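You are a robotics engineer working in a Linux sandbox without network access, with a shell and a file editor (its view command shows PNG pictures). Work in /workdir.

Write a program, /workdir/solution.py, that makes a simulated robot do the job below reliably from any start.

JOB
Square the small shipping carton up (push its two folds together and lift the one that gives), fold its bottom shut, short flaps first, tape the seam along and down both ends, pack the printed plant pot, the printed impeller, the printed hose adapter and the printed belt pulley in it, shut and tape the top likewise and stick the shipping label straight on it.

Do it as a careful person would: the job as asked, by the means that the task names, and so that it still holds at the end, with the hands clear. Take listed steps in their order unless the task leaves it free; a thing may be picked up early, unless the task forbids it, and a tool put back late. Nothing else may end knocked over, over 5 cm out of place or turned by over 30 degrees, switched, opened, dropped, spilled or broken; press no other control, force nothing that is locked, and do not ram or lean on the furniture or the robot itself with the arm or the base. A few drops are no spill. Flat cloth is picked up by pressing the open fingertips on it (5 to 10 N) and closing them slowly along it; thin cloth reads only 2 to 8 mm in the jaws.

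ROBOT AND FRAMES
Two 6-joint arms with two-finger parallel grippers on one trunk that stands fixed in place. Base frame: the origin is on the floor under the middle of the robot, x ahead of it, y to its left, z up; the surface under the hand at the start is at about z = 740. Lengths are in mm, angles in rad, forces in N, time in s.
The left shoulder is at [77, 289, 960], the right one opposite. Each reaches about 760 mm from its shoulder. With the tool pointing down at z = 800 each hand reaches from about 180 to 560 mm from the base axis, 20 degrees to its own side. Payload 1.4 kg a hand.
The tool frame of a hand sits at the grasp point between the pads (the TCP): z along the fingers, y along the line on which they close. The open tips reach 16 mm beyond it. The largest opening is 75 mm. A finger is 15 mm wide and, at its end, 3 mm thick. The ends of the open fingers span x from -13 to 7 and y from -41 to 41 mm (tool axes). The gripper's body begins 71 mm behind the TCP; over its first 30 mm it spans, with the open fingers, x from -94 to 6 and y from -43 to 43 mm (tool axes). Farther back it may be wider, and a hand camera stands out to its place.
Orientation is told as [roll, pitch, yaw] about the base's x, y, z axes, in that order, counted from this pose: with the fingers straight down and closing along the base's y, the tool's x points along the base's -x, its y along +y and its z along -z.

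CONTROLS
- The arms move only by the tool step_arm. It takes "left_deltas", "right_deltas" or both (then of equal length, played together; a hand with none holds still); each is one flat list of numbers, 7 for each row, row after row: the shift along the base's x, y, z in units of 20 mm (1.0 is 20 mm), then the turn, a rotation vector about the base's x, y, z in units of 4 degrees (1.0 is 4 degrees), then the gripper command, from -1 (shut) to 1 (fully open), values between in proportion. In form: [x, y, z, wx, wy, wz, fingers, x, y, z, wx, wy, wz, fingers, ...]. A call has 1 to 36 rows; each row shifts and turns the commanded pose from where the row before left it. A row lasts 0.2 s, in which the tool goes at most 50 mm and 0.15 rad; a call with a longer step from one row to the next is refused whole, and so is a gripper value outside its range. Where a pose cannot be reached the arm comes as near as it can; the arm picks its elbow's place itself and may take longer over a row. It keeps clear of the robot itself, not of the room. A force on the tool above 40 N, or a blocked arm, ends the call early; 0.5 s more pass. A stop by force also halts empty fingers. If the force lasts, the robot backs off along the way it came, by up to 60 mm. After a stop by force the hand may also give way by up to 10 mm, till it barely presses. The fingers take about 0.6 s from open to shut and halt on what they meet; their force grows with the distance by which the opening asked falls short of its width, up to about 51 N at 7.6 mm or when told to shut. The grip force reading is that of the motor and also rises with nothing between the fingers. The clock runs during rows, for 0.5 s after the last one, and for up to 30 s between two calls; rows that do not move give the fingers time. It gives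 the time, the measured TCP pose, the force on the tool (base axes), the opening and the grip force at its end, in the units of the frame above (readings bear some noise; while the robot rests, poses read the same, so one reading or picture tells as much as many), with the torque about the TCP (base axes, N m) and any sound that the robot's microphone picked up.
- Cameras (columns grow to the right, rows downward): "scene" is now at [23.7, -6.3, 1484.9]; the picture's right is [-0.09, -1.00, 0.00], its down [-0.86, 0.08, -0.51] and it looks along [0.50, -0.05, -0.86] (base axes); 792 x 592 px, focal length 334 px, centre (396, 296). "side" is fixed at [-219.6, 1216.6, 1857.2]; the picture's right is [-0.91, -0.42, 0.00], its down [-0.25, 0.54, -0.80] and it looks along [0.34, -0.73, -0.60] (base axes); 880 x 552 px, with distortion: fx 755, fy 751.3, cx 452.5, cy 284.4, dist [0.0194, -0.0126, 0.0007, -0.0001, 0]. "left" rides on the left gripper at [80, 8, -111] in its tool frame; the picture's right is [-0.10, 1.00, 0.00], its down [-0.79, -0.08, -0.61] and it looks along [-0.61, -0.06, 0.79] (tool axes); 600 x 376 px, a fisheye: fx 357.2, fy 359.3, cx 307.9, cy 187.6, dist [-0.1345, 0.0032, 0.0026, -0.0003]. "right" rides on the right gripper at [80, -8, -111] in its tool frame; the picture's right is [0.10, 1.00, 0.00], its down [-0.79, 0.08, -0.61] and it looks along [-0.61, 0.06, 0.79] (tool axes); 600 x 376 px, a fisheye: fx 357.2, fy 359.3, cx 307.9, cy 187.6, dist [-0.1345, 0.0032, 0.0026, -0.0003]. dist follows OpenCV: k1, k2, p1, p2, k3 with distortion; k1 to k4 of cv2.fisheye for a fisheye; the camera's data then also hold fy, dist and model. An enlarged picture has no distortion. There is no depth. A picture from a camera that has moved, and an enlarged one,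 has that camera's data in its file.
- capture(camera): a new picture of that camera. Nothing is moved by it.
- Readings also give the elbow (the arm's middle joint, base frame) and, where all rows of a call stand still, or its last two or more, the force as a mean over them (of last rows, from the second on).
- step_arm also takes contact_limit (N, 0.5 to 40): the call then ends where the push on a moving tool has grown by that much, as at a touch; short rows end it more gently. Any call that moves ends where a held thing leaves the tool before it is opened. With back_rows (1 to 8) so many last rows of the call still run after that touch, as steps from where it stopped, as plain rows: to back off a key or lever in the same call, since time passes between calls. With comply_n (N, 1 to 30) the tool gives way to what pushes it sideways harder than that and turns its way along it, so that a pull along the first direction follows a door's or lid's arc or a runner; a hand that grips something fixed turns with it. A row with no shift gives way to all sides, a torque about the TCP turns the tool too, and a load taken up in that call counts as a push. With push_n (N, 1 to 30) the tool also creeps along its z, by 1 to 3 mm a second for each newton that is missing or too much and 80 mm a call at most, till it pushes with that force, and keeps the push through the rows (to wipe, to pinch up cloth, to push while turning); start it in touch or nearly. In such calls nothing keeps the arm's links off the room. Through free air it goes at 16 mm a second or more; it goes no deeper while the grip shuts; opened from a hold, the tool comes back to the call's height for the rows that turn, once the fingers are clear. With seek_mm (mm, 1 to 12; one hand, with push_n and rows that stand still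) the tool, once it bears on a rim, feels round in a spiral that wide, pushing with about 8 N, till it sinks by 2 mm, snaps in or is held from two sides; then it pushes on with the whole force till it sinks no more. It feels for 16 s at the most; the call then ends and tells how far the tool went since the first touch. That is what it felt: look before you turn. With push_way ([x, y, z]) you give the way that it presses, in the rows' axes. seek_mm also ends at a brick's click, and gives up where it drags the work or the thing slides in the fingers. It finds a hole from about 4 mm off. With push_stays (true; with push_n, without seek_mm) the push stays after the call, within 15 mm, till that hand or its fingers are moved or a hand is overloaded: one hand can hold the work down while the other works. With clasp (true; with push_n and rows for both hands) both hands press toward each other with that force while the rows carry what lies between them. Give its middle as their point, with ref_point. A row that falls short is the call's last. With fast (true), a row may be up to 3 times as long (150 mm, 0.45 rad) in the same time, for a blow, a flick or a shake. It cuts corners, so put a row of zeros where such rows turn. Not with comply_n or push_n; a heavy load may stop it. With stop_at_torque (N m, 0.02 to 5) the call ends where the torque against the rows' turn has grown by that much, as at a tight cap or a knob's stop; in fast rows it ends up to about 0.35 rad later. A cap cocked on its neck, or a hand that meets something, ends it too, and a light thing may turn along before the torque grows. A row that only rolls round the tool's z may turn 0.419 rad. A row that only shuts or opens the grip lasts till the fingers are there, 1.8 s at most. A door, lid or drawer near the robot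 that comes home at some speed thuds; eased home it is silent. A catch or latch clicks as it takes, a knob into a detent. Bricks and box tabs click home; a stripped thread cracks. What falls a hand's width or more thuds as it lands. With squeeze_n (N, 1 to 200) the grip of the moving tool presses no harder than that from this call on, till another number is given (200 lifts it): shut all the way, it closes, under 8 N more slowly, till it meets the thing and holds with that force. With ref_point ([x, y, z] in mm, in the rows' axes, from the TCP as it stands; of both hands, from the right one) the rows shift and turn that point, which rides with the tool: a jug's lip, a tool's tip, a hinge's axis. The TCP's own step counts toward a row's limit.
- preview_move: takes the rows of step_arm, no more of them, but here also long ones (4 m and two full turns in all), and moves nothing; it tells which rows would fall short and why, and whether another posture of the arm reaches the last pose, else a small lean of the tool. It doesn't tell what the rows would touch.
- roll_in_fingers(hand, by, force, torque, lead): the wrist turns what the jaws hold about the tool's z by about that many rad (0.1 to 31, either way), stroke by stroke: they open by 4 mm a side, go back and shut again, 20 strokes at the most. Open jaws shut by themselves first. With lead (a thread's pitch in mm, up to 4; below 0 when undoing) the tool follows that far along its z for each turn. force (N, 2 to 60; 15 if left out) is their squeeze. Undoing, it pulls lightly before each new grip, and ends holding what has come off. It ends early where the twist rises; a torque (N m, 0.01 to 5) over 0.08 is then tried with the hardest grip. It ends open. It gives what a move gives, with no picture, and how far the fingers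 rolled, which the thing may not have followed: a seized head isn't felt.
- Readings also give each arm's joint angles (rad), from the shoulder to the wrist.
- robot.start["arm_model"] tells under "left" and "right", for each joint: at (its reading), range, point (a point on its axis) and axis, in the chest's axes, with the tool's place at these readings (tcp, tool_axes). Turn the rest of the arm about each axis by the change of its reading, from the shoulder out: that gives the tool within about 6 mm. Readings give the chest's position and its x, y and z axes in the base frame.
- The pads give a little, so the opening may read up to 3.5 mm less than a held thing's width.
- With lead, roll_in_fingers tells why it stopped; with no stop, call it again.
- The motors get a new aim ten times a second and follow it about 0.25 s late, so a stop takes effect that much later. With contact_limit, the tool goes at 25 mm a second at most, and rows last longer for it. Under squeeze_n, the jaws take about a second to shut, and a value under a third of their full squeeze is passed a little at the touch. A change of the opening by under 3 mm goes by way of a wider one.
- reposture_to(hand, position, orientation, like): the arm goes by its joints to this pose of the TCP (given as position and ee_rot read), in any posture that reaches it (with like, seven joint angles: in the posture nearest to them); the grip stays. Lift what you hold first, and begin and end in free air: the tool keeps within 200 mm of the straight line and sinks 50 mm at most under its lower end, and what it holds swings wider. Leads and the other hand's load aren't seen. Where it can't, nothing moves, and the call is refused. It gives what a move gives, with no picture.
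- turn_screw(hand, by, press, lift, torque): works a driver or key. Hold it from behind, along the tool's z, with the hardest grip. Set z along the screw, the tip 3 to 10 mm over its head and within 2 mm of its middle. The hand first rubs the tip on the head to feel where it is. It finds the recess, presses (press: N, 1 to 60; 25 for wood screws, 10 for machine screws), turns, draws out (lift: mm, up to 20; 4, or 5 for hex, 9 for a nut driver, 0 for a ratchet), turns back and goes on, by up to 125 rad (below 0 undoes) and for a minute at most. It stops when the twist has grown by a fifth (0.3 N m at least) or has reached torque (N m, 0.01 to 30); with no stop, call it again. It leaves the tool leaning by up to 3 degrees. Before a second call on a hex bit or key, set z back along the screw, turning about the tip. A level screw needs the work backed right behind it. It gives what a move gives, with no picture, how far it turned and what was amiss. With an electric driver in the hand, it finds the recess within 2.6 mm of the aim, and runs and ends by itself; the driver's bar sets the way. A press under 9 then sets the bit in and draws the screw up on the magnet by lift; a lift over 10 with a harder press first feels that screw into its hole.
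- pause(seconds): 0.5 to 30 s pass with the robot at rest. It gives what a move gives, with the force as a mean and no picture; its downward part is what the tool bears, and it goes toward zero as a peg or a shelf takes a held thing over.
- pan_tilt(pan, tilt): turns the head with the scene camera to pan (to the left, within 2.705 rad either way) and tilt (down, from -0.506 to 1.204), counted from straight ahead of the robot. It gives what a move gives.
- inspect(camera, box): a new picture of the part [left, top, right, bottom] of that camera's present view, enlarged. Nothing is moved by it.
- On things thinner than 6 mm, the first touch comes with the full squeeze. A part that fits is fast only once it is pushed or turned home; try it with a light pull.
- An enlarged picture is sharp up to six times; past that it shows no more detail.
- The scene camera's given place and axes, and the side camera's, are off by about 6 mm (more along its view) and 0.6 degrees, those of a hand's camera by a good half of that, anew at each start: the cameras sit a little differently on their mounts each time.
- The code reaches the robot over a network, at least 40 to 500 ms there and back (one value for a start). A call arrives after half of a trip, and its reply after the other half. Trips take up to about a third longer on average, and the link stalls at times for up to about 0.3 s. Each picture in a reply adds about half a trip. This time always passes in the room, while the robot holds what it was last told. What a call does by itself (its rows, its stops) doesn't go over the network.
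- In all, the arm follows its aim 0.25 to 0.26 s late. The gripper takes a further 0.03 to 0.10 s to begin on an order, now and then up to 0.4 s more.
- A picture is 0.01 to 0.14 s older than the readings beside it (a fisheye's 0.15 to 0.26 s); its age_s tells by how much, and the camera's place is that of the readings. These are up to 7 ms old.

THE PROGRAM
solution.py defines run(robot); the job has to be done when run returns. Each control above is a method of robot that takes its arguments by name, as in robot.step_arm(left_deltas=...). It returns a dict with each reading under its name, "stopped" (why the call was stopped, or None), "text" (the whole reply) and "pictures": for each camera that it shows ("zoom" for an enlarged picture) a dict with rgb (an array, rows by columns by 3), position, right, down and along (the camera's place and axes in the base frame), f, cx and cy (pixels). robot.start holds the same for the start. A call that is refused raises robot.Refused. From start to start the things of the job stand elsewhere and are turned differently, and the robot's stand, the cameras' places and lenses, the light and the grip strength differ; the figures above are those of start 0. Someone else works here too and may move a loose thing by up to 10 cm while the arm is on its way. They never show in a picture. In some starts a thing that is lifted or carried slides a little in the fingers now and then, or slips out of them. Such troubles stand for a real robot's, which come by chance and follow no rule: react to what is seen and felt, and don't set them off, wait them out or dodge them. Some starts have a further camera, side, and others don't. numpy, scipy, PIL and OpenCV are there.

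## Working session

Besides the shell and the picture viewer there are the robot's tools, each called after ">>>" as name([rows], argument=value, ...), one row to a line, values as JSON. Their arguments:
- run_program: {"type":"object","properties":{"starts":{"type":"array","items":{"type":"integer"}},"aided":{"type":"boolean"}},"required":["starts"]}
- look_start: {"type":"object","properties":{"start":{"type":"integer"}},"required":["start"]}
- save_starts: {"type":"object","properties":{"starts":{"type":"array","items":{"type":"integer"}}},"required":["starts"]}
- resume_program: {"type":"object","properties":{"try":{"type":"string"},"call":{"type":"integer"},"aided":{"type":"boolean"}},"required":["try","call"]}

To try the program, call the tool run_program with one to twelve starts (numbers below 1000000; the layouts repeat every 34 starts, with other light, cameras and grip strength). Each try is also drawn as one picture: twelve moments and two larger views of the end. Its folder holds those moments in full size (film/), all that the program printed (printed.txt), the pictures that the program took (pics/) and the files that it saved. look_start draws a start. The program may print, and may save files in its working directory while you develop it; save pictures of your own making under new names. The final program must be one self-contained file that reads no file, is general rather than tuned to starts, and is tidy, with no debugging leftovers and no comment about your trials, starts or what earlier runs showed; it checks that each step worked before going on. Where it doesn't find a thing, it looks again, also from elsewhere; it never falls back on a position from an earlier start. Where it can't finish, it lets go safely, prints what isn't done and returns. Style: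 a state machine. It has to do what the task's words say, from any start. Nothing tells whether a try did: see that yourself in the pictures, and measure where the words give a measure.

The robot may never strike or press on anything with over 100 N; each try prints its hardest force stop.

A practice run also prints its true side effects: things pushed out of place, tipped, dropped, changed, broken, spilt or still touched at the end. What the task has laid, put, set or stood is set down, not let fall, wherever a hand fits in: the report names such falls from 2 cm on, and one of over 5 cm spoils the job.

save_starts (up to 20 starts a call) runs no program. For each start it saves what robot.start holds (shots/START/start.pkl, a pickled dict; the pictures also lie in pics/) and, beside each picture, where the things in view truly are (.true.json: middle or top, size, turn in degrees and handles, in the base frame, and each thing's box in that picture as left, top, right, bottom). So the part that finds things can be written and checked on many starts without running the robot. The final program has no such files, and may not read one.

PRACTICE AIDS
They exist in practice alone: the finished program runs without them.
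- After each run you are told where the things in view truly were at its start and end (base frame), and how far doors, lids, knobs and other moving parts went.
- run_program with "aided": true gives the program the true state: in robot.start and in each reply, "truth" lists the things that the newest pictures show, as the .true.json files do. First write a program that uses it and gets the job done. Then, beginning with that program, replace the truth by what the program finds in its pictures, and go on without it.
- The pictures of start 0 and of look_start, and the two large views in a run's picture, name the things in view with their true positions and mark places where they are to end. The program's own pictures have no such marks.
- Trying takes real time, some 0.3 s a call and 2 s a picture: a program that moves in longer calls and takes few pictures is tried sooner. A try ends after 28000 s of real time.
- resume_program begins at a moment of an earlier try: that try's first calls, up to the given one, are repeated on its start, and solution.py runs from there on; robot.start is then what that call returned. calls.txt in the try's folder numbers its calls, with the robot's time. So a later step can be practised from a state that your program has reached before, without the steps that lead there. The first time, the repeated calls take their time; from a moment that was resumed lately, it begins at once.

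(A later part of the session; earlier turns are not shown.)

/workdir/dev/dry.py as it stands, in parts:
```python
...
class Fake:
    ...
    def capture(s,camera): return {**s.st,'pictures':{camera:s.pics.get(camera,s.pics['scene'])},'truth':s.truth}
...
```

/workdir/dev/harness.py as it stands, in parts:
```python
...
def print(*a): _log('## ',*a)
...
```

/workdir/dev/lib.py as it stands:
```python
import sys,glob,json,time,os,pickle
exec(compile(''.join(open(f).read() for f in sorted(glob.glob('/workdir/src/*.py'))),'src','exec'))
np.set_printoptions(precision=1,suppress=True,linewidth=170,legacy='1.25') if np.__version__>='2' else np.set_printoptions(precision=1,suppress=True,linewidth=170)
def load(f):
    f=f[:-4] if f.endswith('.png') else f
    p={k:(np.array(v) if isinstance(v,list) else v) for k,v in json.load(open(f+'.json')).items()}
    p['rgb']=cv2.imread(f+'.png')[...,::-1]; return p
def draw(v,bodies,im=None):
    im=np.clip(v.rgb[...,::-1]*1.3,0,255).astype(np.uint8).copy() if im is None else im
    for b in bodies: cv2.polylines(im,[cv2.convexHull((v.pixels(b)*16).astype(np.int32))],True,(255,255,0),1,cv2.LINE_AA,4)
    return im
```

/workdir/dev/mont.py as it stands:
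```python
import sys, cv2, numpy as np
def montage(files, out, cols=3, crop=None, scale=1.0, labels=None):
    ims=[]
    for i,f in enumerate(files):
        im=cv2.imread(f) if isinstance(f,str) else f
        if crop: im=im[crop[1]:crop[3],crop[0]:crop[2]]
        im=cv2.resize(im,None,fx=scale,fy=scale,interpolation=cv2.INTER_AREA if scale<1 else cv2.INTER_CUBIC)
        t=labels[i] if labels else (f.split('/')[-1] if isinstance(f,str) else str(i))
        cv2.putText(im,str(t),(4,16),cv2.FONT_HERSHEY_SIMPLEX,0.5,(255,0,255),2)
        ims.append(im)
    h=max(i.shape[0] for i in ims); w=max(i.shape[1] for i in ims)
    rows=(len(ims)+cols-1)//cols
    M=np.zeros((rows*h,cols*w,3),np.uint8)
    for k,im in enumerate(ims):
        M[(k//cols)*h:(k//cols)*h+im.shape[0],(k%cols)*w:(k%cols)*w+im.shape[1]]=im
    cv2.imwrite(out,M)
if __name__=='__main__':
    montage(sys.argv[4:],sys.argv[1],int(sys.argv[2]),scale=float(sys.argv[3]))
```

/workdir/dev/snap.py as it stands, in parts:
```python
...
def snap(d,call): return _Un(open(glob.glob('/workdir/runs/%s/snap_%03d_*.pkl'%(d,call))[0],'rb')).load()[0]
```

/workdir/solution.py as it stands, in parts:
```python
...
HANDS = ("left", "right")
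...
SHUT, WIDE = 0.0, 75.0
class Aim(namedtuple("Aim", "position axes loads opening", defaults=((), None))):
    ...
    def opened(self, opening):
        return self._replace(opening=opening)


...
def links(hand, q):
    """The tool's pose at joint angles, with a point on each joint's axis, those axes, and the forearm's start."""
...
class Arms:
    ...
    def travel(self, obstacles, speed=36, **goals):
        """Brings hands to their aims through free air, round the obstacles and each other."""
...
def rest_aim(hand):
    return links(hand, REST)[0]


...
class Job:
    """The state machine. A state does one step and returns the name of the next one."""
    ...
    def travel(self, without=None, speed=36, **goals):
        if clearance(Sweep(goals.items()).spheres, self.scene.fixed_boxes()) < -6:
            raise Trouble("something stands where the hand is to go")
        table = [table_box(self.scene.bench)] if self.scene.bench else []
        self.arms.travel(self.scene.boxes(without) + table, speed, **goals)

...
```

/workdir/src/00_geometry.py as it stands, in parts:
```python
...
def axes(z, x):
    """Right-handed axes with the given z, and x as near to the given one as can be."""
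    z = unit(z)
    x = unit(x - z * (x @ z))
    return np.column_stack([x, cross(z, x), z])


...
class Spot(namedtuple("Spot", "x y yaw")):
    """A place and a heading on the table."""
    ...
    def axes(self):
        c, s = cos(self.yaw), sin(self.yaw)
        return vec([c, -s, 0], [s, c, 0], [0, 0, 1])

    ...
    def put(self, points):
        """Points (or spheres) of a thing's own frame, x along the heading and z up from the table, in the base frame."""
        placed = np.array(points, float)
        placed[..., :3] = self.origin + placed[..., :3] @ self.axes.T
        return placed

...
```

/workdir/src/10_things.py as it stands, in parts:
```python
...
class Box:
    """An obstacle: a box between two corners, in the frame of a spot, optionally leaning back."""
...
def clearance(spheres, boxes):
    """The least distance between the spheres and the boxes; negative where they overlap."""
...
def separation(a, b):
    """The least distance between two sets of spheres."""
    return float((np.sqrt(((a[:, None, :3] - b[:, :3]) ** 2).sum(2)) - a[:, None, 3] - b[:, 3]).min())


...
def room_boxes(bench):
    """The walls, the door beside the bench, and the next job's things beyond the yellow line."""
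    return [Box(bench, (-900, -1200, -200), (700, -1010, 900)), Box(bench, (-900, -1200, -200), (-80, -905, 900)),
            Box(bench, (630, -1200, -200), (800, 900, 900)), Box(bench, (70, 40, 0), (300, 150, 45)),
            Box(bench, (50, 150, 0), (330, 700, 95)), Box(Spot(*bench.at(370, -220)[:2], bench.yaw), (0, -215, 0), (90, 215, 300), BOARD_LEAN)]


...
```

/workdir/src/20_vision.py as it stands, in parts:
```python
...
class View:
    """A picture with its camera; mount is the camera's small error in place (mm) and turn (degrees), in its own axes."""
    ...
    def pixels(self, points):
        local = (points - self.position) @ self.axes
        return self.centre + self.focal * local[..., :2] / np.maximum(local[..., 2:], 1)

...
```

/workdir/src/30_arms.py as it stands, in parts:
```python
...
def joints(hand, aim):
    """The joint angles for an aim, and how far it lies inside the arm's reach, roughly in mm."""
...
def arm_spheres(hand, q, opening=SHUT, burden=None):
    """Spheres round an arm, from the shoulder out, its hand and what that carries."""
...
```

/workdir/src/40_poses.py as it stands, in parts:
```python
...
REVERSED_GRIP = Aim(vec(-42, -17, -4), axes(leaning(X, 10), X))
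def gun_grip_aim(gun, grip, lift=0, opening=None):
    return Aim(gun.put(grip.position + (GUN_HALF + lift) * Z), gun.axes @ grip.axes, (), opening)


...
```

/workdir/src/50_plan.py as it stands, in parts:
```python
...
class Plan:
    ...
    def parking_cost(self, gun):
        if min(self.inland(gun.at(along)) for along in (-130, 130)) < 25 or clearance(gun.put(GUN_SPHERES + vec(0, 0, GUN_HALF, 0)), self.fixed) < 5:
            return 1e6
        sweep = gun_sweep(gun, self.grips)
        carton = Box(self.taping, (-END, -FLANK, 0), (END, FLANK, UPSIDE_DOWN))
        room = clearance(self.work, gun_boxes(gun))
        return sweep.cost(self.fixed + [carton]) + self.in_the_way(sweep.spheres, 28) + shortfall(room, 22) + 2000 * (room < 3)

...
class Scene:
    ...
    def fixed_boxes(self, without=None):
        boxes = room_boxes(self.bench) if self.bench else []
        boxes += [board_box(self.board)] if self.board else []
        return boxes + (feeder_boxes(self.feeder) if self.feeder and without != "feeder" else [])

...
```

View /workdir/view/a.png

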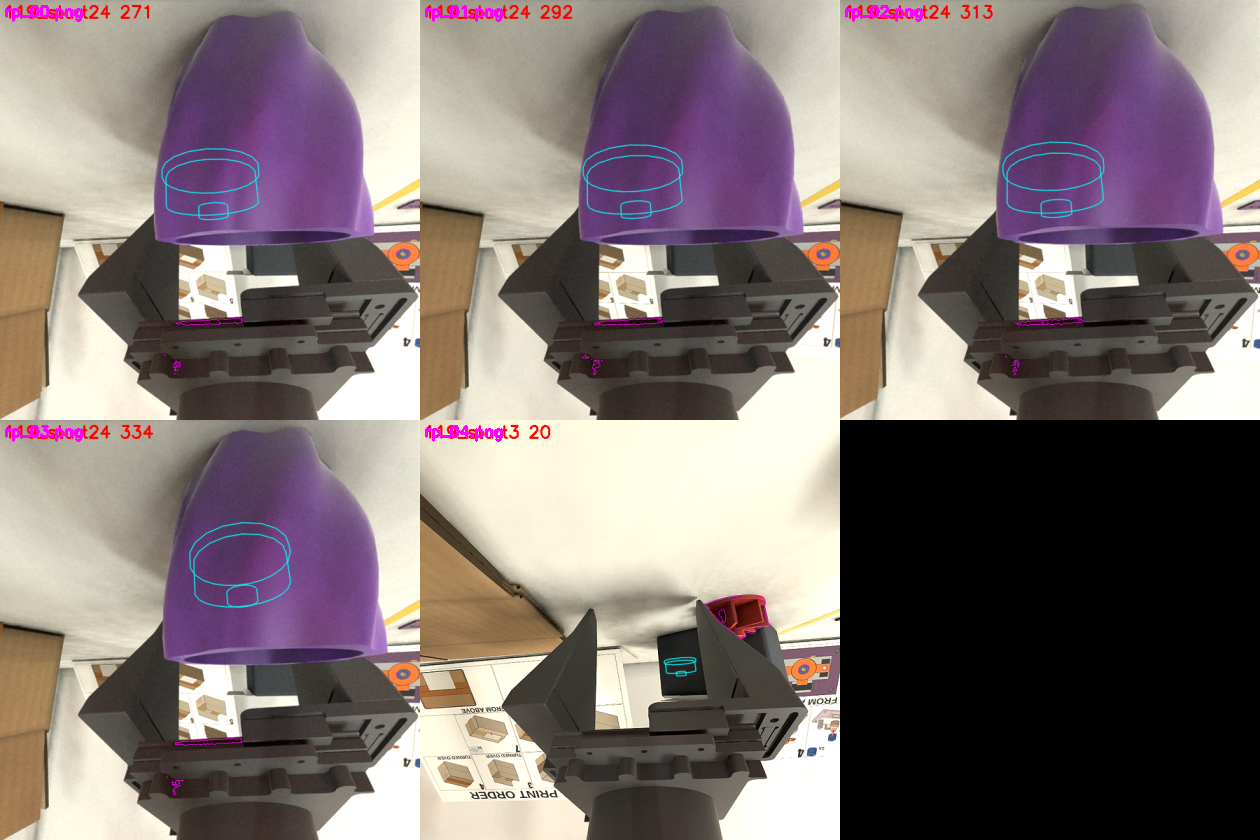

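```bash
cd /workdir && ./lg 119 start12 2>/dev/null | cut -c1-230 | grep -n -E "plan|gun|#15[0-9]|#16[0-5]" | head -50; ls runs/119_start12/film runs/119_start12/pics | head -40
```

```text
5:   > find_gun #6 649,-303,-11 | None
6:   > find_gun #7 652,-302,-11 | None
8:plan 484,60,90 430,-20,90 476,-60,139 587,-315,53 bench 345,492,0 board 724,11,3 mount [-0.3 -0.  -5.6 -0.  -0.4 -0. ]
29:   > parts [('plan', '481,465,764', 0), ('impe', '414,333,753', 0), ('hose', '475,-371,759', 0), ('belt', '403,-368,751', 0)] C 447,88,742 y-88.0 t0 in 402,87,818 bb=0 bt=0 bw=
32:== fetch_gun call 32
33:   > find_gun #33 649,-303,-11 | None
34:   > find_gun #34 651,-303,-11 | None
36:   > refine_gun #37 647,-297,-11 from 651,-303,-11 | 650,-302,769 y-11.0 t0
44:   > refine_gun #46 654,-293,-11 from 647,-297,-11 | 650,-302,769 y-11.0 t0
47:#49 60s take_gun:328 fin |r 578,-297,749 e0,-2,2 F0,0,1 w22.1
48:#50 63s take_gun:333 tak |r 581,-299,823 e2,-3,-2 F-3,0,-7 w21.8
49:#51 66s lay_gun:337 tra |r 559,-383,826 e3,1,6 F-2,2,-3 w21.8
50:#52 68s lay_gun:338 lay |r 561,-383,773 e4,1,8 F8,-3,-4 w21.8
51:#53 69s lay_gun:339 lay |r 560,-384,759 e4,0,8 F-10,3,-2 w21.8
52:#54 71s lay_gun:341 lay |r 553,-386,750 e-3,-2,1 F3,-2,1 w21.8
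53:#55 72s lay_gun:346 fin |r 554,-385,750 e-3,-1,1 F-2,0,1 w55.8
54:#56 74s lay_gun:347 lay |r 555,-385,823 e-2,-1,-7 F-2,0,-2 w55.8
55:#57 78s carry_gun:312 tra |r 394,-301,1219 e1,-1,-1 F2,-2,5 w55.8
158:#150 300s hold_long_:653 hol |r 492,-124,988 e2,1,2 F-7,-2,-2 w0.0
159:#151 304s hold_long_:655 tra |r 395,-300,1221 e1,0,1 F3,-2,6 w0.0
161:   > fit_carton #152 471,-63,139 [] q0.97 | C 418,-120,866 y-41.0 t90 in 468,-62,911 bb=88 bt=0 bw=91 fb=90 ft=1 lb=95 lt=0 lw=88 rb=96
162:   > find_gun #153 586,-323,52 | None
163:   > find_gun #154 588,-323,51 | None
165:#155 310s reach_roun:246 tra |r 578,-349,843 e0,0,0 F0,-1,-1 w59.5
168:#157 315s let_go:96 let |l 425,-17,917 e1,1,-5 F0,0,16 w59.1
169:#158 317s draw_back:121 dra |r 575,-347,890 e-1,2,-8 F7,-1,-2 w59.5
170:#159 321s let_go:102 tra |r 394,-301,1221 e0,-1,1 F1,0,3 w59.5
172:#161 323s let_go:108 tra |r 394,-300,1220 e0,0,0 F0,0,2 w59.5
174:   > fit_carton #162 476,-68,139 [] q0.96 | C 423,-125,866 y-41.0 t90 in 473,-68,911 bb=88 bt=0 bw=91 fb=90 ft=1 lb=95 lt=0 lw=88 rb=96
175:   > find_gun #163 586,-323,51 | None
176:   > find_gun #164 588,-323,51 | None
178:#165 329s reach_roun:246 tra |r 580,-350,872 e0,0,0 F-3,0,-1 w59.5
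188:   > find_gun #173 585,-323,52 | None
189:   > find_gun #174 587,-323,51 | None
201:   > find_gun #183 585,-323,52 | None
202:   > find_gun #184 587,-324,51 | None
runs/119_start12/film:
00_0s.png
01_13s.png
02_38s.png
03_67s.png
04_85s.png
05_110s.png
06_133s.png
07_176s.png
08_227s.png
09_304s.png
10_343s.png
11_382s.png

runs/119_start12/pics:
000_left.json
000_left.png
000_right.json
000_right.png
000_scene.json
000_scene.png
000_side.json
000_side.png
003_scene.json
003_scene.png
005_scene.json
005_scene.png
006_scene.json
006_scene.png
007_zoom.json
007_zoom.png
008_zoom.json
008_zoom.png
012_zoom.json
012_zoom.png
022_zoom.json
022_zoom.png
035_scene.json
035_scene.png
038_scene.json
```

View /workdir/runs/119_start12/film.png

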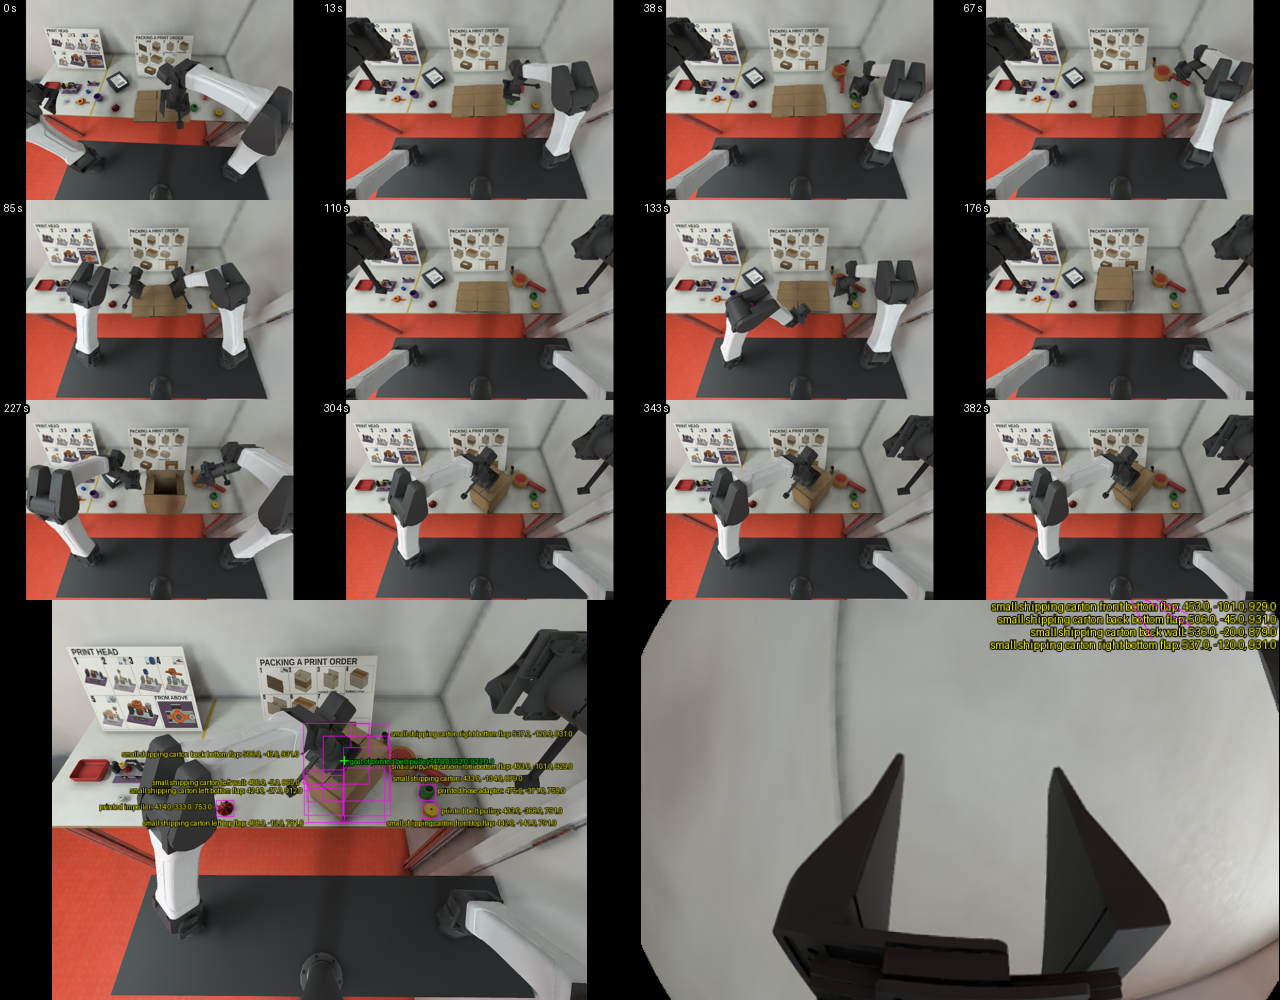

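```bash
cd /workdir && cat dev/snap.py; cat > /tmp/t.py <<'E'
exec(open('/workdir/dev/snap.py').read())
j=snap('119_start12',151)
s=j.scene; print(s.gun,j.plan.parking,s.carton, s.carton_size)
gun=Spot(588,-323,51)
for lift in (0,66,100,150):
    a=gun_grip_aim(gun,REVERSED_GRIP,lift,60)
    q,sp=joints('right',a); S=arm_spheres('right',q,60)
    L=arm_spheres('left',joints('left',j.hold)[0],60)
    print(lift,a.position.round(),a.axes.T.round(2).tolist(),np.degrees(q).round(),round(sp),'carton',round(clearance(S,[Box(s.carton,*s.carton_size)])),'left',round(separation(S,L)),'fixed',round(clearance(S,s.fixed_boxes())))
print(j.plan.parking_cost(j.plan.parking))
print(S[11:14].round())
E
python3 /tmp/t.py; grep -n "REVERSED_GRIP\|PLAIN_GRIPS" src/40_poses.py src/10_things.py; grep -n "def gun_grip_aim" -B14 -A12 src/40_poses.py; grep -n "def room_boxes" -A12 src/10_things.py
```

```text
# snap(run_dir, name) -> job with a dummy robot
exec(open('/workdir/dev/lib.py').read())
class _Un(pickle.Unpickler):
    def persistent_load(s,k): return None if k=='robot' else globals()[k[6:]] if k[0]=='c' else next(p for p in PARTS if p.name==k[5:])
def snap(d,call): return _Un(open(glob.glob('/workdir/runs/%s/snap_%03d_*.pkl'%(d,call))[0],'rb')).load()[0]
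Spot(x=587, y=-315, yaw=53) Spot(x=587, y=-315, yaw=53) Spot(x=478.8484304880641, y=-61.41484431472878, yaw=139.57832495465198) (array([-113.,  -77.,    0.]), array([113.,  77., 181.]))
0 [ 575. -366.  765.] [[0.62, 0.77, 0.17], [0.78, -0.63, 0.0], [0.11, 0.13, -0.98]] [-15.  60.  67.  49.  81. 115.] 11 carton 138 left 266 fixed 18
66 [ 575. -366.  831.] [[0.62, 0.77, 0.17], [0.78, -0.63, 0.0], [0.11, 0.13, -0.98]] [-15.  54.  62.  60.  81. 115.] 11 carton 142 left 274 fixed 15
100 [ 575. -366.  865.] [[0.62, 0.77, 0.17], [0.78, -0.63, 0.0], [0.11, 0.13, -0.98]] [-15.  52.  58.  66.  81. 115.] 11 carton 148 left 276 fixed 15
150 [ 575. -366.  915.] [[0.62, 0.77, 0.17], [0.78, -0.63, 0.0], [0.11, 0.13, -0.98]] [-15.  52.  46.  77.  81. 115.] 11 carton 151 left 276 fixed 15
549.0040811859446
[[ 527. -422. 1108.   40.]
 [ 529. -422. 1071.   33.]
 [ 578. -435. 1075.   34.]]
src/40_poses.py:129:PLAIN_GRIPS = {tilt: Aim(vec(-80, -17, -4), axes(leaning(X, tilt), -X)) for tilt in (0, 12, 24, 36)}
src/40_poses.py:130:REVERSED_GRIP = Aim(vec(-42, -17, -4), axes(leaning(X, 10), X))
119-
120-
121-def steady_aim(carton, top, skew=53):
122-    """The left fingertips on the top near the seam, clear of the tape gun. More skew makes the arm stiffer, but lowers its elbow."""
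123-    way = heading(carton.yaw + 180 - skew)
124-    return fingertip(carton.at(np.interp(skew, (29, 53), (48, 60)), 20, top), axes(leaning(way, 40), -way) @ rot(Z, -8), SHUT)
125-
126-
127-# A grip on the tape gun's handle: the tool's pose in the gun's frame. The gun is fetched by a plain one and
128-# works by the reversed one, with the hand's camera towards the roll.
129-PLAIN_GRIPS = {tilt: Aim(vec(-80, -17, -4), axes(leaning(X, tilt), -X)) for tilt in (0, 12, 24, 36)}
130-REVERSED_GRIP = Aim(vec(-42, -17, -4), axes(leaning(X, 10), X))
131-
132-
133:def gun_grip_aim(gun, grip, lift=0, opening=None):
134-    return Aim(gun.put(grip.position + (GUN_HALF + lift) * Z), gun.axes @ grip.axes, (), opening)
135-
136-
137-def gun_burden(grip):
138-    spheres = np.column_stack([(GUN_SPHERES[:, :3] - grip.position) @ grip.axes, GUN_SPHERES[:, 3]])
139-    return Burden(spheres, 5.0, (vec(25, -5, -3) - grip.position) @ grip.axes)
140-
141-
142-def roller_aim(carton, grip, along, height, pitch, force=np.zeros(3), across=0):
143-    """The hand's pose that puts the roller's axis square across the seam; at pitch 0 the gun points straight down."""
144-    t = carton.along
145-    x, y = leaning(-t, pitch), -leaning(t, 90 - pitch)
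122:def room_boxes(bench):
123-    """The walls, the door beside the bench, and the next job's things beyond the yellow line."""
124-    return [Box(bench, (-900, -1200, -200), (700, -1010, 900)), Box(bench, (-900, -1200, -200), (-80, -905, 900)),
125-            Box(bench, (630, -1200, -200), (800, 900, 900)), Box(bench, (70, 40, 0), (300, 150, 45)),
126-            Box(bench, (50, 150, 0), (330, 700, 95)), Box(Spot(*bench.at(370, -220)[:2], bench.yaw), (0, -215, 0), (90, 215, 300), BOARD_LEAN)]
127-
128-
129-def table_box(bench):
130-    return Box(bench, (0, -1010, -40), (630, 900, 0))
131-
132-
133-def cloud(spot, low, high):
134-    """Points, as spheres of no size, that fill the lower and the upper face of a box."""
```

```bash
cd /workdir && grep -n "joint\|#155\|#165" runs/119_start12/log.txt | head; python3 - <<'E'
import pickle
exec(open('/workdir/dev/snap.py').read())
j=snap('119_start12',155)
r=j.arms.reading
print({k:v for k,v in r.items() if k not in('pictures','truth','text','arm_model')})
print(r.get('text'))
E
```

```text
164:#155 310s reach_roun:246 tra |r 578,-349,843 e0,0,0 F0,-1,-1 w59.5
177:#165 329s reach_roun:246 tra |r 580,-350,872 e0,0,0 F-3,0,-1 w59.5
{'stopped': 'stopped in row 24 (right hand): the arm was blocked; the commanded pose is now the measured one', 'time_s': 310.3, 'left_position': [421.9, -15.0, 944.1], 'left_ee_rot': [0.0, -0.499, -0.71], 'left_wrist_force': [-2.4, 2.3, 1.4], 'left_torque': [-0.04, -0.03, 0.06], 'left_gripper_width': 60.1, 'left_finger_force': 1.7, 'left_joint angles': [0.717, 0.522, 0.0, 1.34, 0.78, 1.574, 0.005], 'left_elbow': [174.0, 199.9, 1189.0], 'right_position': [575.4, -350.4, 858.3], 'right_ee_rot': [0.07, 0.176, -2.12], 'right_wrist_force': [-0.3, -0.6, -0.6], 'right_torque': [-0.04, 0.0, -0.03], 'right_gripper_width':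 59.5, 'right_finger_force': 0.1, 'right_joint angles': [-0.223, 0.869, 0.0, 1.112, 1.037, 1.428, 1.911], 'right_elbow': [276.0, -349.1, 1130.1], "right joints allow a turn about the tool's z of": [0.0, -1.222], 'the right forearm leant on something, up to 13 N': '', 'chest position': [-0.1, -0.0, 960.0], 'chest axes': [[1.0, 0.0, 0.0001], [0.0, 1.0, 0.0], [-0.0001, 0.0, 1.0]], 'head pan, tilt': [0.0, 1.051], 'stops so far': 1, 'stopped in row 24 (right hand)': 'the arm was blocked; the commanded pose is now the measured one'}
time_s: 310.3
left_position: [421.9, -15.0, 944.1]
left_ee_rot: [0.0, -0.499, -0.71]
left_wrist_force: [-2.4, 2.3, 1.4]
left_torque: [-0.04, -0.03, 0.06]
left_gripper_width: 60.1
left_finger_force: 1.7
left_joint angles: [0.717, 0.522, 0.0, 1.34, 0.78, 1.574, 0.005]
left_elbow: [174.0, 199.9, 1189.0]
right_position: [575.4, -350.4, 858.3]
right_ee_rot: [0.07, 0.176, -2.12]
right_wrist_force: [-0.3, -0.6, -0.6]
right_torque: [-0.04, 0.0, -0.03]
right_gripper_width: 59.5
right_finger_force: 0.1
right_joint angles: [-0.223, 0.869, 0.0, 1.112, 1.037, 1.428, 1.911]
right_elbow: [276.0, -349.1, 1130.1]
right joints allow a turn about the tool's z of: [0.0, -1.222]
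the right forearm leant on something, up to 13 N
chest position: [-0.1, -0.0, 960.0]
chest axes: [[1.0, 0.0, 0.0001], [0.0, 1.0, 0.0], [-0.0001, 0.0, 1.0]]
head pan, tilt: [0.0, 1.051]
stops so far: 1
stopped in row 24 (right hand): the arm was blocked; the commanded pose is now the measured one
```

```bash
cd /workdir && cat > /tmp/t.py <<'E'
exec(open('/workdir/dev/snap.py').read())
j=snap('119_start12',155)
s=j.scene
ims=[]
for f in ('000_side','006_scene'):
    v=View(load('/workdir/runs/119_start12/pics/%s.png'%f))
    B=room_boxes(s.bench)[:2]
    im=np.ascontiguousarray(v.rgb[...,::-1]).copy()
    b=s.bench
    for p,q in [((-80,-905,-200),(-80,-905,900)),((-80,-1010,-200),(-80,-1010,900)),((-80,-905,390),(-500,-905,390)),((0,-1010,0),(630,-1010,0)),((0,-1010,390),(630,-1010,390))]:
        P=b.put(np.linspace(p,q,30)); px=v.pixels(P)
        for u in px:
            if np.isfinite(u).all() and abs(u).max()<3000: cv2.circle(im,(int(u[0]),int(u[1])),2,(0,255,255),-1)
    cv2.imwrite('/tmp/w_%s.png'%f,im)
E
python3 /tmp/t.py && python3 dev/mont.py view/a.png 2 1 /tmp/w_000_side.png /tmp/w_006_scene.png; grep -h "^plan" runs/11[89]_start*/log.txt | cut -c1-120; grep -l "leant" runs/1[01]*/log.txt; grep -n "leant" dev/harness.py
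```

```text
plan 460,0,90 416,0,90 446,-80,139 554,-381,45 bench 297,440,0 board 731,51,2 mount [-11.9  -0.   10.5  -0.7  -0.2  -0.3
plan 454,-60,90 400,0,90 446,-80,139 464,-507,-130 bench 248,392,0 board 687,-63,1 mount [ 0.2  4.5 -1.4 -0.4  0.8 -0.3]
plan 484,-40,90 438,0,90 476,-60,139 575,-429,45 bench 346,394,0 board 744,82,-9 mount [-1.1 -1.1 13.1  0.3 -1.  -0.1]
plan 484,0,90 400,0,90 446,-80,139 338,-384,-85 bench 298,442,0 board 738,-14,2 mount [ 5.  -2.7  5.9 -0.   0.   0.8]
plan 484,-40,90 400,0,90 446,-80,139 350,-384,-78 bench 297,442,0 board 681,28,-13 mount [-3.4 -0.3  0.5  0.5  0.3 -0. ]
plan 470,20,90 400,0,90 446,-80,139 530,-417,-107 bench 297,442,0 board 730,3,3 mount [ 2.8 -0.7 -2.1 -0.   0.1  0.6]
plan 476,-60,90 416,-20,90 446,-80,139 281,-384,-93 bench 246,444,0 board 631,118,1 mount [ 6.1 -0.7 -2.4 -0.  -0.1 -0.1
plan 490,80,90 438,0,90 476,-60,139 407,-384,-78 bench 345,442,0 board 786,-16,2 mount [-1.  -1.3  1.5 -0.2 -0.2  0.2]
plan 484,0,90 438,20,90 476,-60,139 542,-450,-100 bench 346,393,0 board 709,-58,5 mount [-1.   3.9  8.2 -0.7 -0.5  0.7]
plan 522,-20,90 424,0,90 446,-80,139 338,-438,-93 bench 296,392,0 board 741,-45,2 mount [ 0.3  1.  -0.7 -0.1  0.  -0.2]
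plan 505,-25,84 438,0,90 476,-60,139 506,-474,38 bench 346,342,0 board 766,-87,-1 mount [-0.6  1.6 -8.1  0.1 -0.3  0.1]
plan 484,-60,90 416,40,90 446,-80,139 473,-507,-130 bench 247,392,0 board 683,-44,1 mount [ 1.9  2.3  9.2 -0.2 -0.3  0.3
plan 454,-60,90 400,0,90 446,-80,139 464,-507,-130 bench 248,392,0 board 688,-64,2 mount [-0.3  5.5 -1.8 -0.3  0.8 -0.3]
plan 484,60,90 430,-20,90 476,-60,139 587,-315,53 bench 345,492,0 board 724,11,3 mount [-0.3 -0.  -5.6 -0.  -0.4 -0. ]
plan 484,-40,90 438,-20,90 476,-60,139 575,-429,45 bench 347,394,0 board 743,80,-9 mount [-0.5 -1.1 13.1  0.3 -1.  -0. ]
plan 470,20,90 400,0,90 446,-80,139 530,-417,-107 bench 298,442,0 board 737,-14,2 mount [ -0.1  -1.9 -15.2   0.3   0.1  
plan 484,0,90 400,0,90 446,-80,139 326,-372,-77 bench 248,442,0 board 678,-44,1 mount [-0.1  4.4 14.1  0.2 -0.4 -1. ]
plan 522,-100,90 416,0,90 446,-80,139 326,-429,-70 bench 246,392,0 board 687,-61,1 mount [ 0.4 -0.1  3.9 -0.3 -0.2  0.3]
plan 454,-60,90 400,0,90 446,-80,139 461,-507,-130 bench 248,392,0 board 685,-62,2 mount [ 3.3  2.2 -1.7  0.4 -0.2  0. ]
plan 484,80,90 438,-20,90 476,-40,139 587,-303,60 bench 346,490,0 board 787,37,2 mount [ -0.4   0.4 -11.4   0.1  -0.4   
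plan 518,58,83 438,-20,90 476,-60,139 530,-405,-107 bench 346,444,0 board 763,4,-2 mount [ 0.6 -2.2 -1.1  0.2  0.4  0.2]
plan 446,-140,90 394,0,90 416,-100,139 440,-564,-137 bench 245,342,0 board 595,-105,3 mount [-0.6 -6.2  9.2  0.1 -0.1 -0
plan 522,-20,90 438,-20,90 476,-60,139 383,-426,-85 bench 346,394,0 board 709,-57,4 mount [-1.   4.   8.1 -0.7 -0.5  0.7
plan 446,-100,90 408,-60,90 446,-80,139 452,-507,-130 bench 197,392,0 board 637,-63,1 mount [ 1.4  0.5  9.3 -0.9  0.2  0[ WARN:0@0.301] global loadsave.cpp:1063 imwrite_ Unsupported depth image for selected encoder is fallbacked to CV_8U.
```

View /workdir/view/a.png

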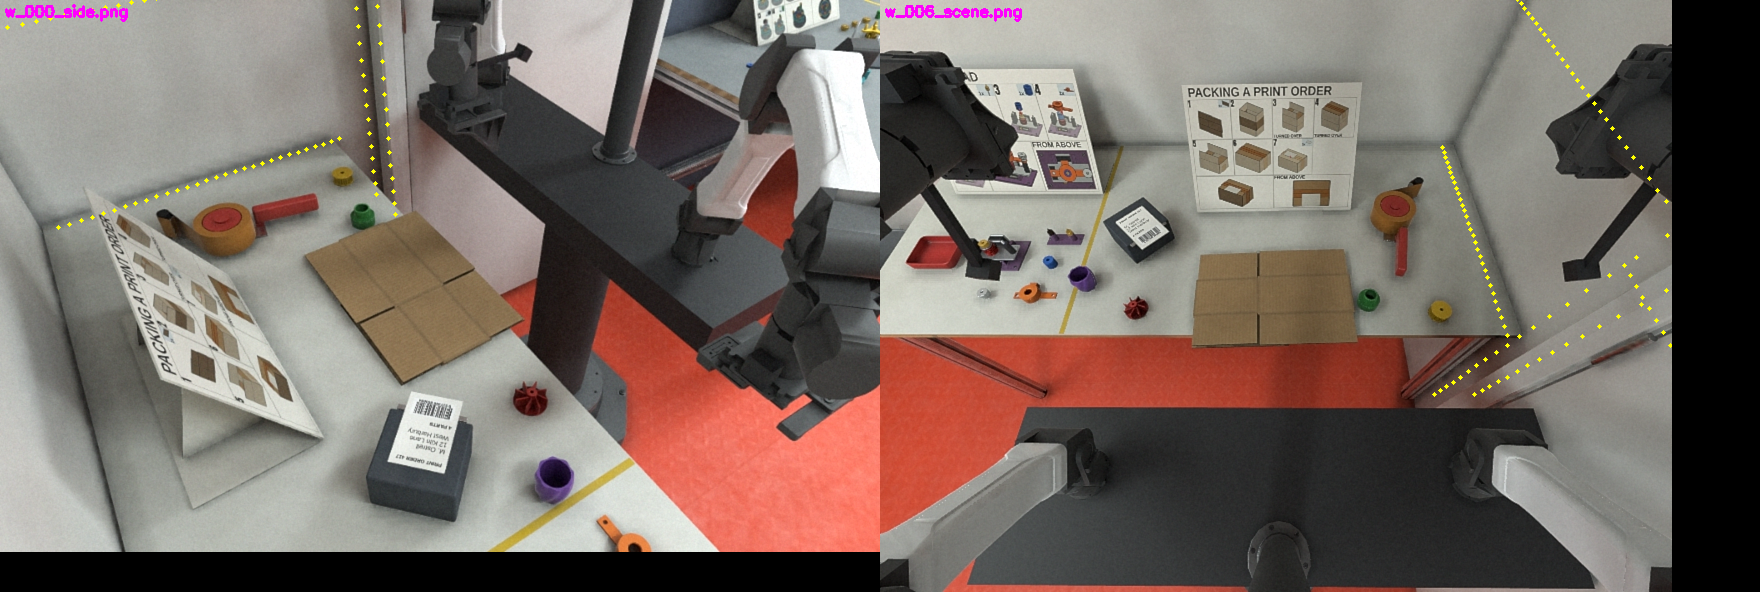

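```bash
cd /workdir && for c in 165 175 185; do python3 - <<E
exec(open('/workdir/dev/snap.py').read())
j=snap('119_start12',$c)
r=j.arms.reading
print(r['right_joint angles'],r['right_elbow'],[k for k in r if 'leant' in k])
E
done; cat dev/harness.py | head -120; cat mk
```

```text
[-0.225, 0.798, 0.0, 1.134, 1.025, 1.429, 1.874] [264.0, -347.1, 1143.9] ['the right forearm leant on something, up to 18 N']
[-0.222, 0.85, 0.0, 1.122, 1.035, 1.471, 1.878] [273.1, -348.3, 1134.0] ['the right forearm leant on something, up to 14 N']
[-0.222, 0.855, 0.0, 1.143, 1.038, 1.454, 1.923] [273.9, -348.1, 1132.8] ['the right forearm leant on something, up to 15 N']


# ---- development harness
import pickle as _pk, sys as _sys, glob as _glob, traceback as _tb, os as _os, json as _json
np.set_printoptions(precision=1,suppress=True,linewidth=170)
def _log(*a):
    with open('log.txt','a') as f: f.write(' '.join(map(str,a))+'\n')
_I=lambda v:','.join('%d'%round(float(x)) for x in v)
class _Rec:
    def __init__(s,robot): s._r=robot; s.Refused=robot.Refused; s.start=robot.start; s.n=0; s.truth={}; s.fresh={}
    def __getattr__(s,name):
        def f(**kw):
            s.n+=1; rep=getattr(s._r,name)(**kw)
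            if rep.get('pictures'): s.fresh={t['name']:t for t in rep.get('truth',[])}; s.truth.update(s.fresh)
            for l in rep['text'].split('\n'):
                if l.startswith('heard') or 'out of reach' in l or 'stopped in' in l: _log('   !',l[:180])
            return rep
        return f
def _caller():
    f=_sys._getframe(2)
    while f and not isinstance(f.f_locals.get('self'),Job) or f.f_code.co_name in ('travel','rest','feel','press','m'): f=f.f_back
    return '%s:%d'%(f.f_code.co_name[:10],f.f_lineno-_L0)
_L0=Job.run.__code__.co_firstlineno-int(_JOBLINE)
_move=Arms.move
def _lmove(s,*a,**k):
    try: _move(s,*a,**k)
    finally:
        o='#%d %ds %s %s'%(s.robot.n,s.reading['time_s'],_caller(),_sys._getframe(1).f_code.co_name[:3])
        for h in HANDS:
            if h in k:
                pt=s.aim[h].loads[0][1] if s.burden[h] and s.burden[h].weight>2 and s.aim[h].loads else None
                o+=' |%s %s e%s F%s w%.1f'%(h[0],_I(s.pose(h).tip),_I(s.beyond(h,s.aim[h],pt)),_I(s.reading[h+'_wrist_force']),s.width(h))
        _log(o)
Arms.move=_lmove
def _tc(R):
    T=R.fresh; N='small shipping carton'; o=''
    if N in T: o='C %s y%s t%s '%(_I(T[N]['centre']),T[N].get('yaw'),T[N].get('tilt'))
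    if N+' inside' in T: o+='in %s '%_I(T[N+' inside']['top'])
    return o+' '.join('%s=%d'%(''.join(w[0] for w in n[22:].replace(' flap','').split()),t['now']) for n,t in sorted(T.items()) if n.startswith(N) and 'now' in t)
def _wrap(name,show):
    g=globals()[name]
    def f(*a,**k):
        r=g(*a,**k); _log('   >',name,'#%d'%_R.n,show(r,a)); return r
    globals()[name]=f
_T=lambda n:(lambda t:t and _I(t['centre'])+' y%s t%s'%(t.get('yaw'),t.get('tilt')))(_R.fresh.get(n))
_wrap('fit_carton',lambda r,a:'%s %s q%.2f | %s'%(_I(r[0]),r[1],r[2],_tc(_R)))
_wrap('find_flat',lambda r,a:'%s | %s'%(r and _I(r),_T('small shipping carton')))
_wrap('find_gun',lambda r,a:'%s | %s'%(r and _I(r),_T(next((k for k in _R.fresh if 'gun' in k),''))))
_wrap('find_label',lambda r,a:'%s | %s'%(r and _I(r),_T('shipping label')))
_wrap('refine_gun',lambda r,a:'%s from %s | %s'%(r and _I(r),_I(a[1]),_T(next((k for k in _R.fresh if 'gun' in k),''))))
_wrap('refine_part',lambda r,a:'%s %s from %s | %s'%(a[1].name,r and _I(r),_I(a[2]),_T('printed '+a[1].name)))
_cv=Job.carton_view
def _lcv(s,*a):
    v=_cv(s,*a)
    if _sys._getframe(1).f_code.co_name not in ('look_at_carton','check_carton','stand_up','turn_over','look_at_lying_carton'): _log('   > view #%d'%_R.n,_tc(_R))
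    return v
Job.carton_view=_lcv
class _Pk(_pk.Pickler):
    def persistent_id(s,o):
        if o is _R: return 'robot'
        if isinstance(o,Part): return 'part:'+o.name
        if isinstance(o,type) and globals().get(o.__name__) is o and o is not Rotation: return 'class:'+o.__name__
class _Un(_pk.Unpickler):
    def persistent_load(s,k): return _R if k=='robot' else globals()[k[6:]] if k[0]=='c' else next(p for p in PARTS if p.name==k[5:])
def _key(r): return [round(float(x),1) for x in [r['time_s'],*r['left_position'],*r['right_position']]]
_MOST=4
def run(robot):
    global _R
    _R=_Rec(robot); job=None
    try:
        if robot.start['time_s']>1:
            best=min(((abs(vec(_json.load(open(f)))-_key(robot.start))@vec(.2,1,1,1,1,1,1),-_os.path.getmtime(f),f) for f in _glob.glob('/workdir/runs/*/snap_*.json')))
            f=best[2][:-4]+'pkl'; job,_R.n=_Un(open(f,'rb')).load(); _log('resumed',f,round(best[0],1),job.state); job.arms.reading=robot.start
            globals()["job"]=job; exec(_PATCH,globals())
        else: job=Job(_R)
        step=Job.step
        def lstep(s):
            _log('== %s call %d'%(s.state,_R.n)); name='snap_%03d_%s'%(_R.n,s.state)
            s.arms.reading={k:v for k,v in s.arms.reading.items() if k!='pictures'}
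            if s.eyes.camera: s.eyes.camera.rgb=None
            _Pk(open(name+'.pkl','wb')).dump((s,_R.n)); _json.dump(_key(s.arms.reading),open(name+'.json','w'))
            if s.state==_STOP or s.visits['recover',s.top]>=_MOST: raise SystemExit
            step(s)
            if s.state=='make_room' and name.endswith('survey'):
                p,sc=s.plan,s.scene; _log('plan',*map(_I,(p.squaring,p.square_on,p.taping,p.parking)),'bench',_I(sc.bench),'board',sc.board and _I(sc.board),'mount',s.eyes.mount)
                _pk.dump({**{k:getattr(sc,k) and tuple(getattr(sc,k)) for k in ('bench','board','feeder','gun','carton')},'parts':{p.name:tuple(v) for p,v in sc.parts.items()}},open('scene.pkl','wb'))
        Job.step=lstep; job.run(); _log('== end',job.state)
    except SystemExit: _log('== stopped')
    except Exception: _log('== EXC',_tb.format_exc()[-700:])
_wrap('refine_grip',lambda r,a:'lean %s roller %s'%(turn_between(a[2].axes,r.axes),a[1].axes@(r.axes.T@(ROLLER-r.position)-a[2].axes.T@(ROLLER-a[2].position))))
_wrap('refine_label',lambda r,a:'%s from %s | %s %s'%(r and np.array(r),np.array(a[2]),_T('shipping label'),_tc(_R)))
_sd=Job.set_down
def _lsd(s,*a):
    r=_sd(s,*a); s.eyes.robot.capture(camera='scene'); _log('   > parts',[(n[8:12],_I(t['centre']),t.get('tilt')) for n,t in _R.fresh.items() if n.startswith('printed')],_tc(_R)[:50]); return r
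Job.set_down=_lsd
def _stepwise(job,every=2,cam='side'):
    move=Arms.move
    def m(*a,**k):
        L=[v for v in k.values() if isinstance(v,list)]
        n=len(L[0]) if L else 1
        if _sys._getframe(1).f_code.co_name in ('travel','touch'): return move(*a,**k)
        for i in range(0,n,every):
            move(*a,**{h:(v[i:i+every] if isinstance(v,list) else v) for h,v in k.items()})
            p=_R.capture(camera=cam)['pictures'][cam]; _log('   > step #%d'%_R.n,_tc(_R))
    Arms.move=m
_wrap('find_posture',lambda r,a:r[1])
def print(*a): _log('## ',*a)
_rs=Arms.resync
def _lrs(s,h):
    e=s.beyond(h,s.aim[h]); _rs(s,h); _log('   > resync',h,_I(e),'->',_I(s.beyond(h,s.aim[h])),s.reading['text'][:60].replace('\n',' '))
Arms.resync=_lrs
_wrap('taped_share',lambda r,a:'%.2f'%r)
def _zooms(job,point,half,first,last):
    move=Arms.move
    def m(*a,**k):
        move(*a,**k)
        if _R.n>last: raise SystemExit
        if _R.n>=first:
            v=job.eyes.close_up(point,half); cv2.imwrite('z_%03d.png'%_R.n,v.rgb[...,::-1].astype(np.uint8))
            for c in _CAMS: cv2.imwrite('z_%03d_%s.png'%(_R.n,c),np.asarray(_R.capture(camera=c)['pictures'][c]['rgb'])[...,::-1])
#!/bin/bash
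# mk [stop_state] [patch code]   dev build;   mk final   plain build
cd /workdir
if [ "$1" = final ]; then cat src/*.py > solution.py; else
(cat src/*.py; echo; echo "_STOP='$1'"; echo "_PATCH='''$2 '''"; echo "_JOBLINE=$(grep -n '    def run(self)' src/60_job.py | cut -d: -f1)"; cat dev/harness.py) > solution.py; fi
python3 -m py_compile solution.py && python3 -m pyflakes solution.py 2>/dev/null | grep -v '_R\b' | head; date +%T
```

```bash
cd /workdir && cat src/*.py > /tmp/base.py && cat /tmp/base.py > solution.py && cat >> solution.py <<'E'

def run(robot):
    job=Job(robot)
    job.travel(**{hand: rest_aim(hand).opened(SHUT) for hand in HANDS})
    job.travel(right=links('right',np.radians([50,-30,100,35,90,0]))[0])
    for pan,tilt in ((-1.0,.6),(-1.5,.6),(-1.2,.2),(-2.0,.6)):
        robot.pan_tilt(pan=pan,tilt=tilt); robot.capture(camera='scene')
    robot.capture(camera='right')
E
```

```text
(no output)
```

>>> run_program(starts=[12], aided=true)

```text
start 12: the program crashed; ended at 6 s after 2 calls; force stops 0; side effects: none; picture: runs/120_start12/film.png
truly, at the start (base frame, mm): small shipping carton middle [447.0, 88.0, 742.0], turned -88.0 degrees; printed plant pot middle [481.0, 465.0, 764.0], turned 58.0 degrees; small shipping carton inside top [402.0, 87.0, 818.0], turned -88.0 degrees; printed impeller middle [414.0, 333.0, 753.0], turned -19.0 degrees; printed hose adapter middle [433.0, -208.0, 759.0], turned -24.0 degrees; printed belt pulley middle [403.0, -368.0, 751.0], turned -136.0 degrees; shipping label middle [600.0, 331.0, 815.0], turned -46.0 degrees; small shipping carton back bottom flap middle [362.0, -64.0, 751.0], turned to 0.0 degrees (shut 90.0, open 0.0); cooling duct middle [455.0, 582.0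, 750.0], turned -90.0 degrees; small shipping carton front bottom flap middle [358.0, 86.0, 742.0], turned to 0.0 degrees (shut 90.0, open 0.0); steel thumb nut middle [450.0, 700.0, 749.0], turned -90.0 degrees; small shipping carton back wall middle [451.0, -61.0, 751.0], turned to 178.0 degrees (shut 90.0, open 0.0); small shipping carton left bottom flap middle [361.0, 121.0, 748.0], turned to 0.0 degrees (shut 90.0, open 0.0); silicone heater cover middle [540.0, 570.0, 751.0], turned -90.0 degrees; small shipping carton left wall middle [446.0, 123.0, 748.0], turned to 2.0 degrees (shut 90.0, open 0.0); small shipping carton back top flap middle [540.0, -59.0, 751.0], turned to 0.0 degrees (shut 90.0, open 0.0)
truly, at the end (base frame, mm): small shipping carton middle [447.0, 88.0, 742.0], turned -88.0 degrees; printed plant pot middle [481.0, 465.0, 764.0], turned 58.0 degrees; small shipping carton inside top [402.0, 87.0, 818.0], turned -88.0 degrees; printed impeller middle [414.0, 333.0, 753.0], turned -19.0 degrees; printed hose adapter middle [433.0, -208.0, 759.0], turned -24.0 degrees; printed belt pulley middle [403.0, -368.0, 751.0], turned -136.0 degrees; shipping label middle [600.0, 331.0, 815.0], turned -46.0 degrees
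truly, parts that move: small shipping carton back bottom flap turns from 90 (shut) to 0 (open) degrees: 0 at the start, 0 to 0 on the way, 0 at the end; small shipping carton front bottom flap turns from 90 (shut) to 0 (open) degrees: 0 at the start, 0 to 0 on the way, 0 at the end; small shipping carton back wall turns from 90 (shut) to 0 (open) degrees: 178 at the start, 178 to 178 on the way, 178 at the end; small shipping carton left bottom flap turns from 90 (shut) to 0 (open) degrees: 0 at the start, 0 to 0 on the way, 0 at the end; small shipping carton left wall turns from 90 (shut) to 0 (open) degrees: 2 at the start, 2 to 2 on the way, 2 at the end; small shipping carton back top flap turns from 90 (shut) to 0 (open) degrees: 0 at the start, 0 to 0 on the way, 0 at the end
Traceback (most recent call last):
  File "solution.py", line 2385, in run
    job.travel(right=links('right',np.radians([50,-30,100,35,90,0]))[0])
    ~~~~~~~~~~^^^^^^^^^^^^^^^^^^^^^^^^^^^^^^^^^^^^^^^^^^^^^^^^^^^^^^^^^^
  File "solution.py", line 1575, in travel
    self.arms.travel(self.scene.boxes(without) + table, speed, **goals)
    ~~~~~~~~~~~~~~~~^^^^^^^^^^^^^^^^^^^^^^^^^^^^^^^^^^^^^^^^^^^^^^^^^^^
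  File "solution.py", line 1012, in travel
    self.move(48, 8.4, **{hand: [links(hand, q)[0].opened(goals[hand].opening) for q in way[:-1]] + [goals[hand]]
    ~~~~~~~~~^^^^^^^^^^^^^^^^^^^^^^^^^^^^^^^^^^^^^^^^^^^^^^^^^^^^^^^^^^^^^^^^^^^^^^^^^^^^^^^^^^^^^^^^^^^^^^^^^^^^
  File "solution.py", line 921, in move
    self.play(rows, **({"squeeze_n": squeeze} if squeeze else {}))
    ~~~~~~~~~^^^^^^^^^^^^^^^^^^^^^^^^^^^^^^^^^^^^^^^^^^^^^^^^^^^^^
  File "solution.py", line 941, in play
    raise Trouble(f"the move ended early: {fault}")
<run_path>.Trouble: the move ended early: stopped in row 8 (right hand): the arm was blocked (forearm on something outside); the commanded pose is now the measured one
```

```bash
cd /workdir && cat /tmp/base.py > solution.py && cat >> solution.py <<'E'

def run(robot):
    job=Job(robot)
    job.travel(**{hand: rest_aim(hand).opened(SHUT) for hand in HANDS})
    for pan,tilt in ((-1.0,.7),(-1.6,.7)):
        robot.pan_tilt(pan=pan,tilt=tilt)
    job.travel(right=links('right',np.radians([20,45,80,40,90,0]))[0])
    for pan,tilt in ((-1.0,.7),(-1.6,.7)):
        robot.pan_tilt(pan=pan,tilt=tilt); robot.capture(camera='scene')
    robot.capture(camera='side')
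E
```

```text
(no output)
```

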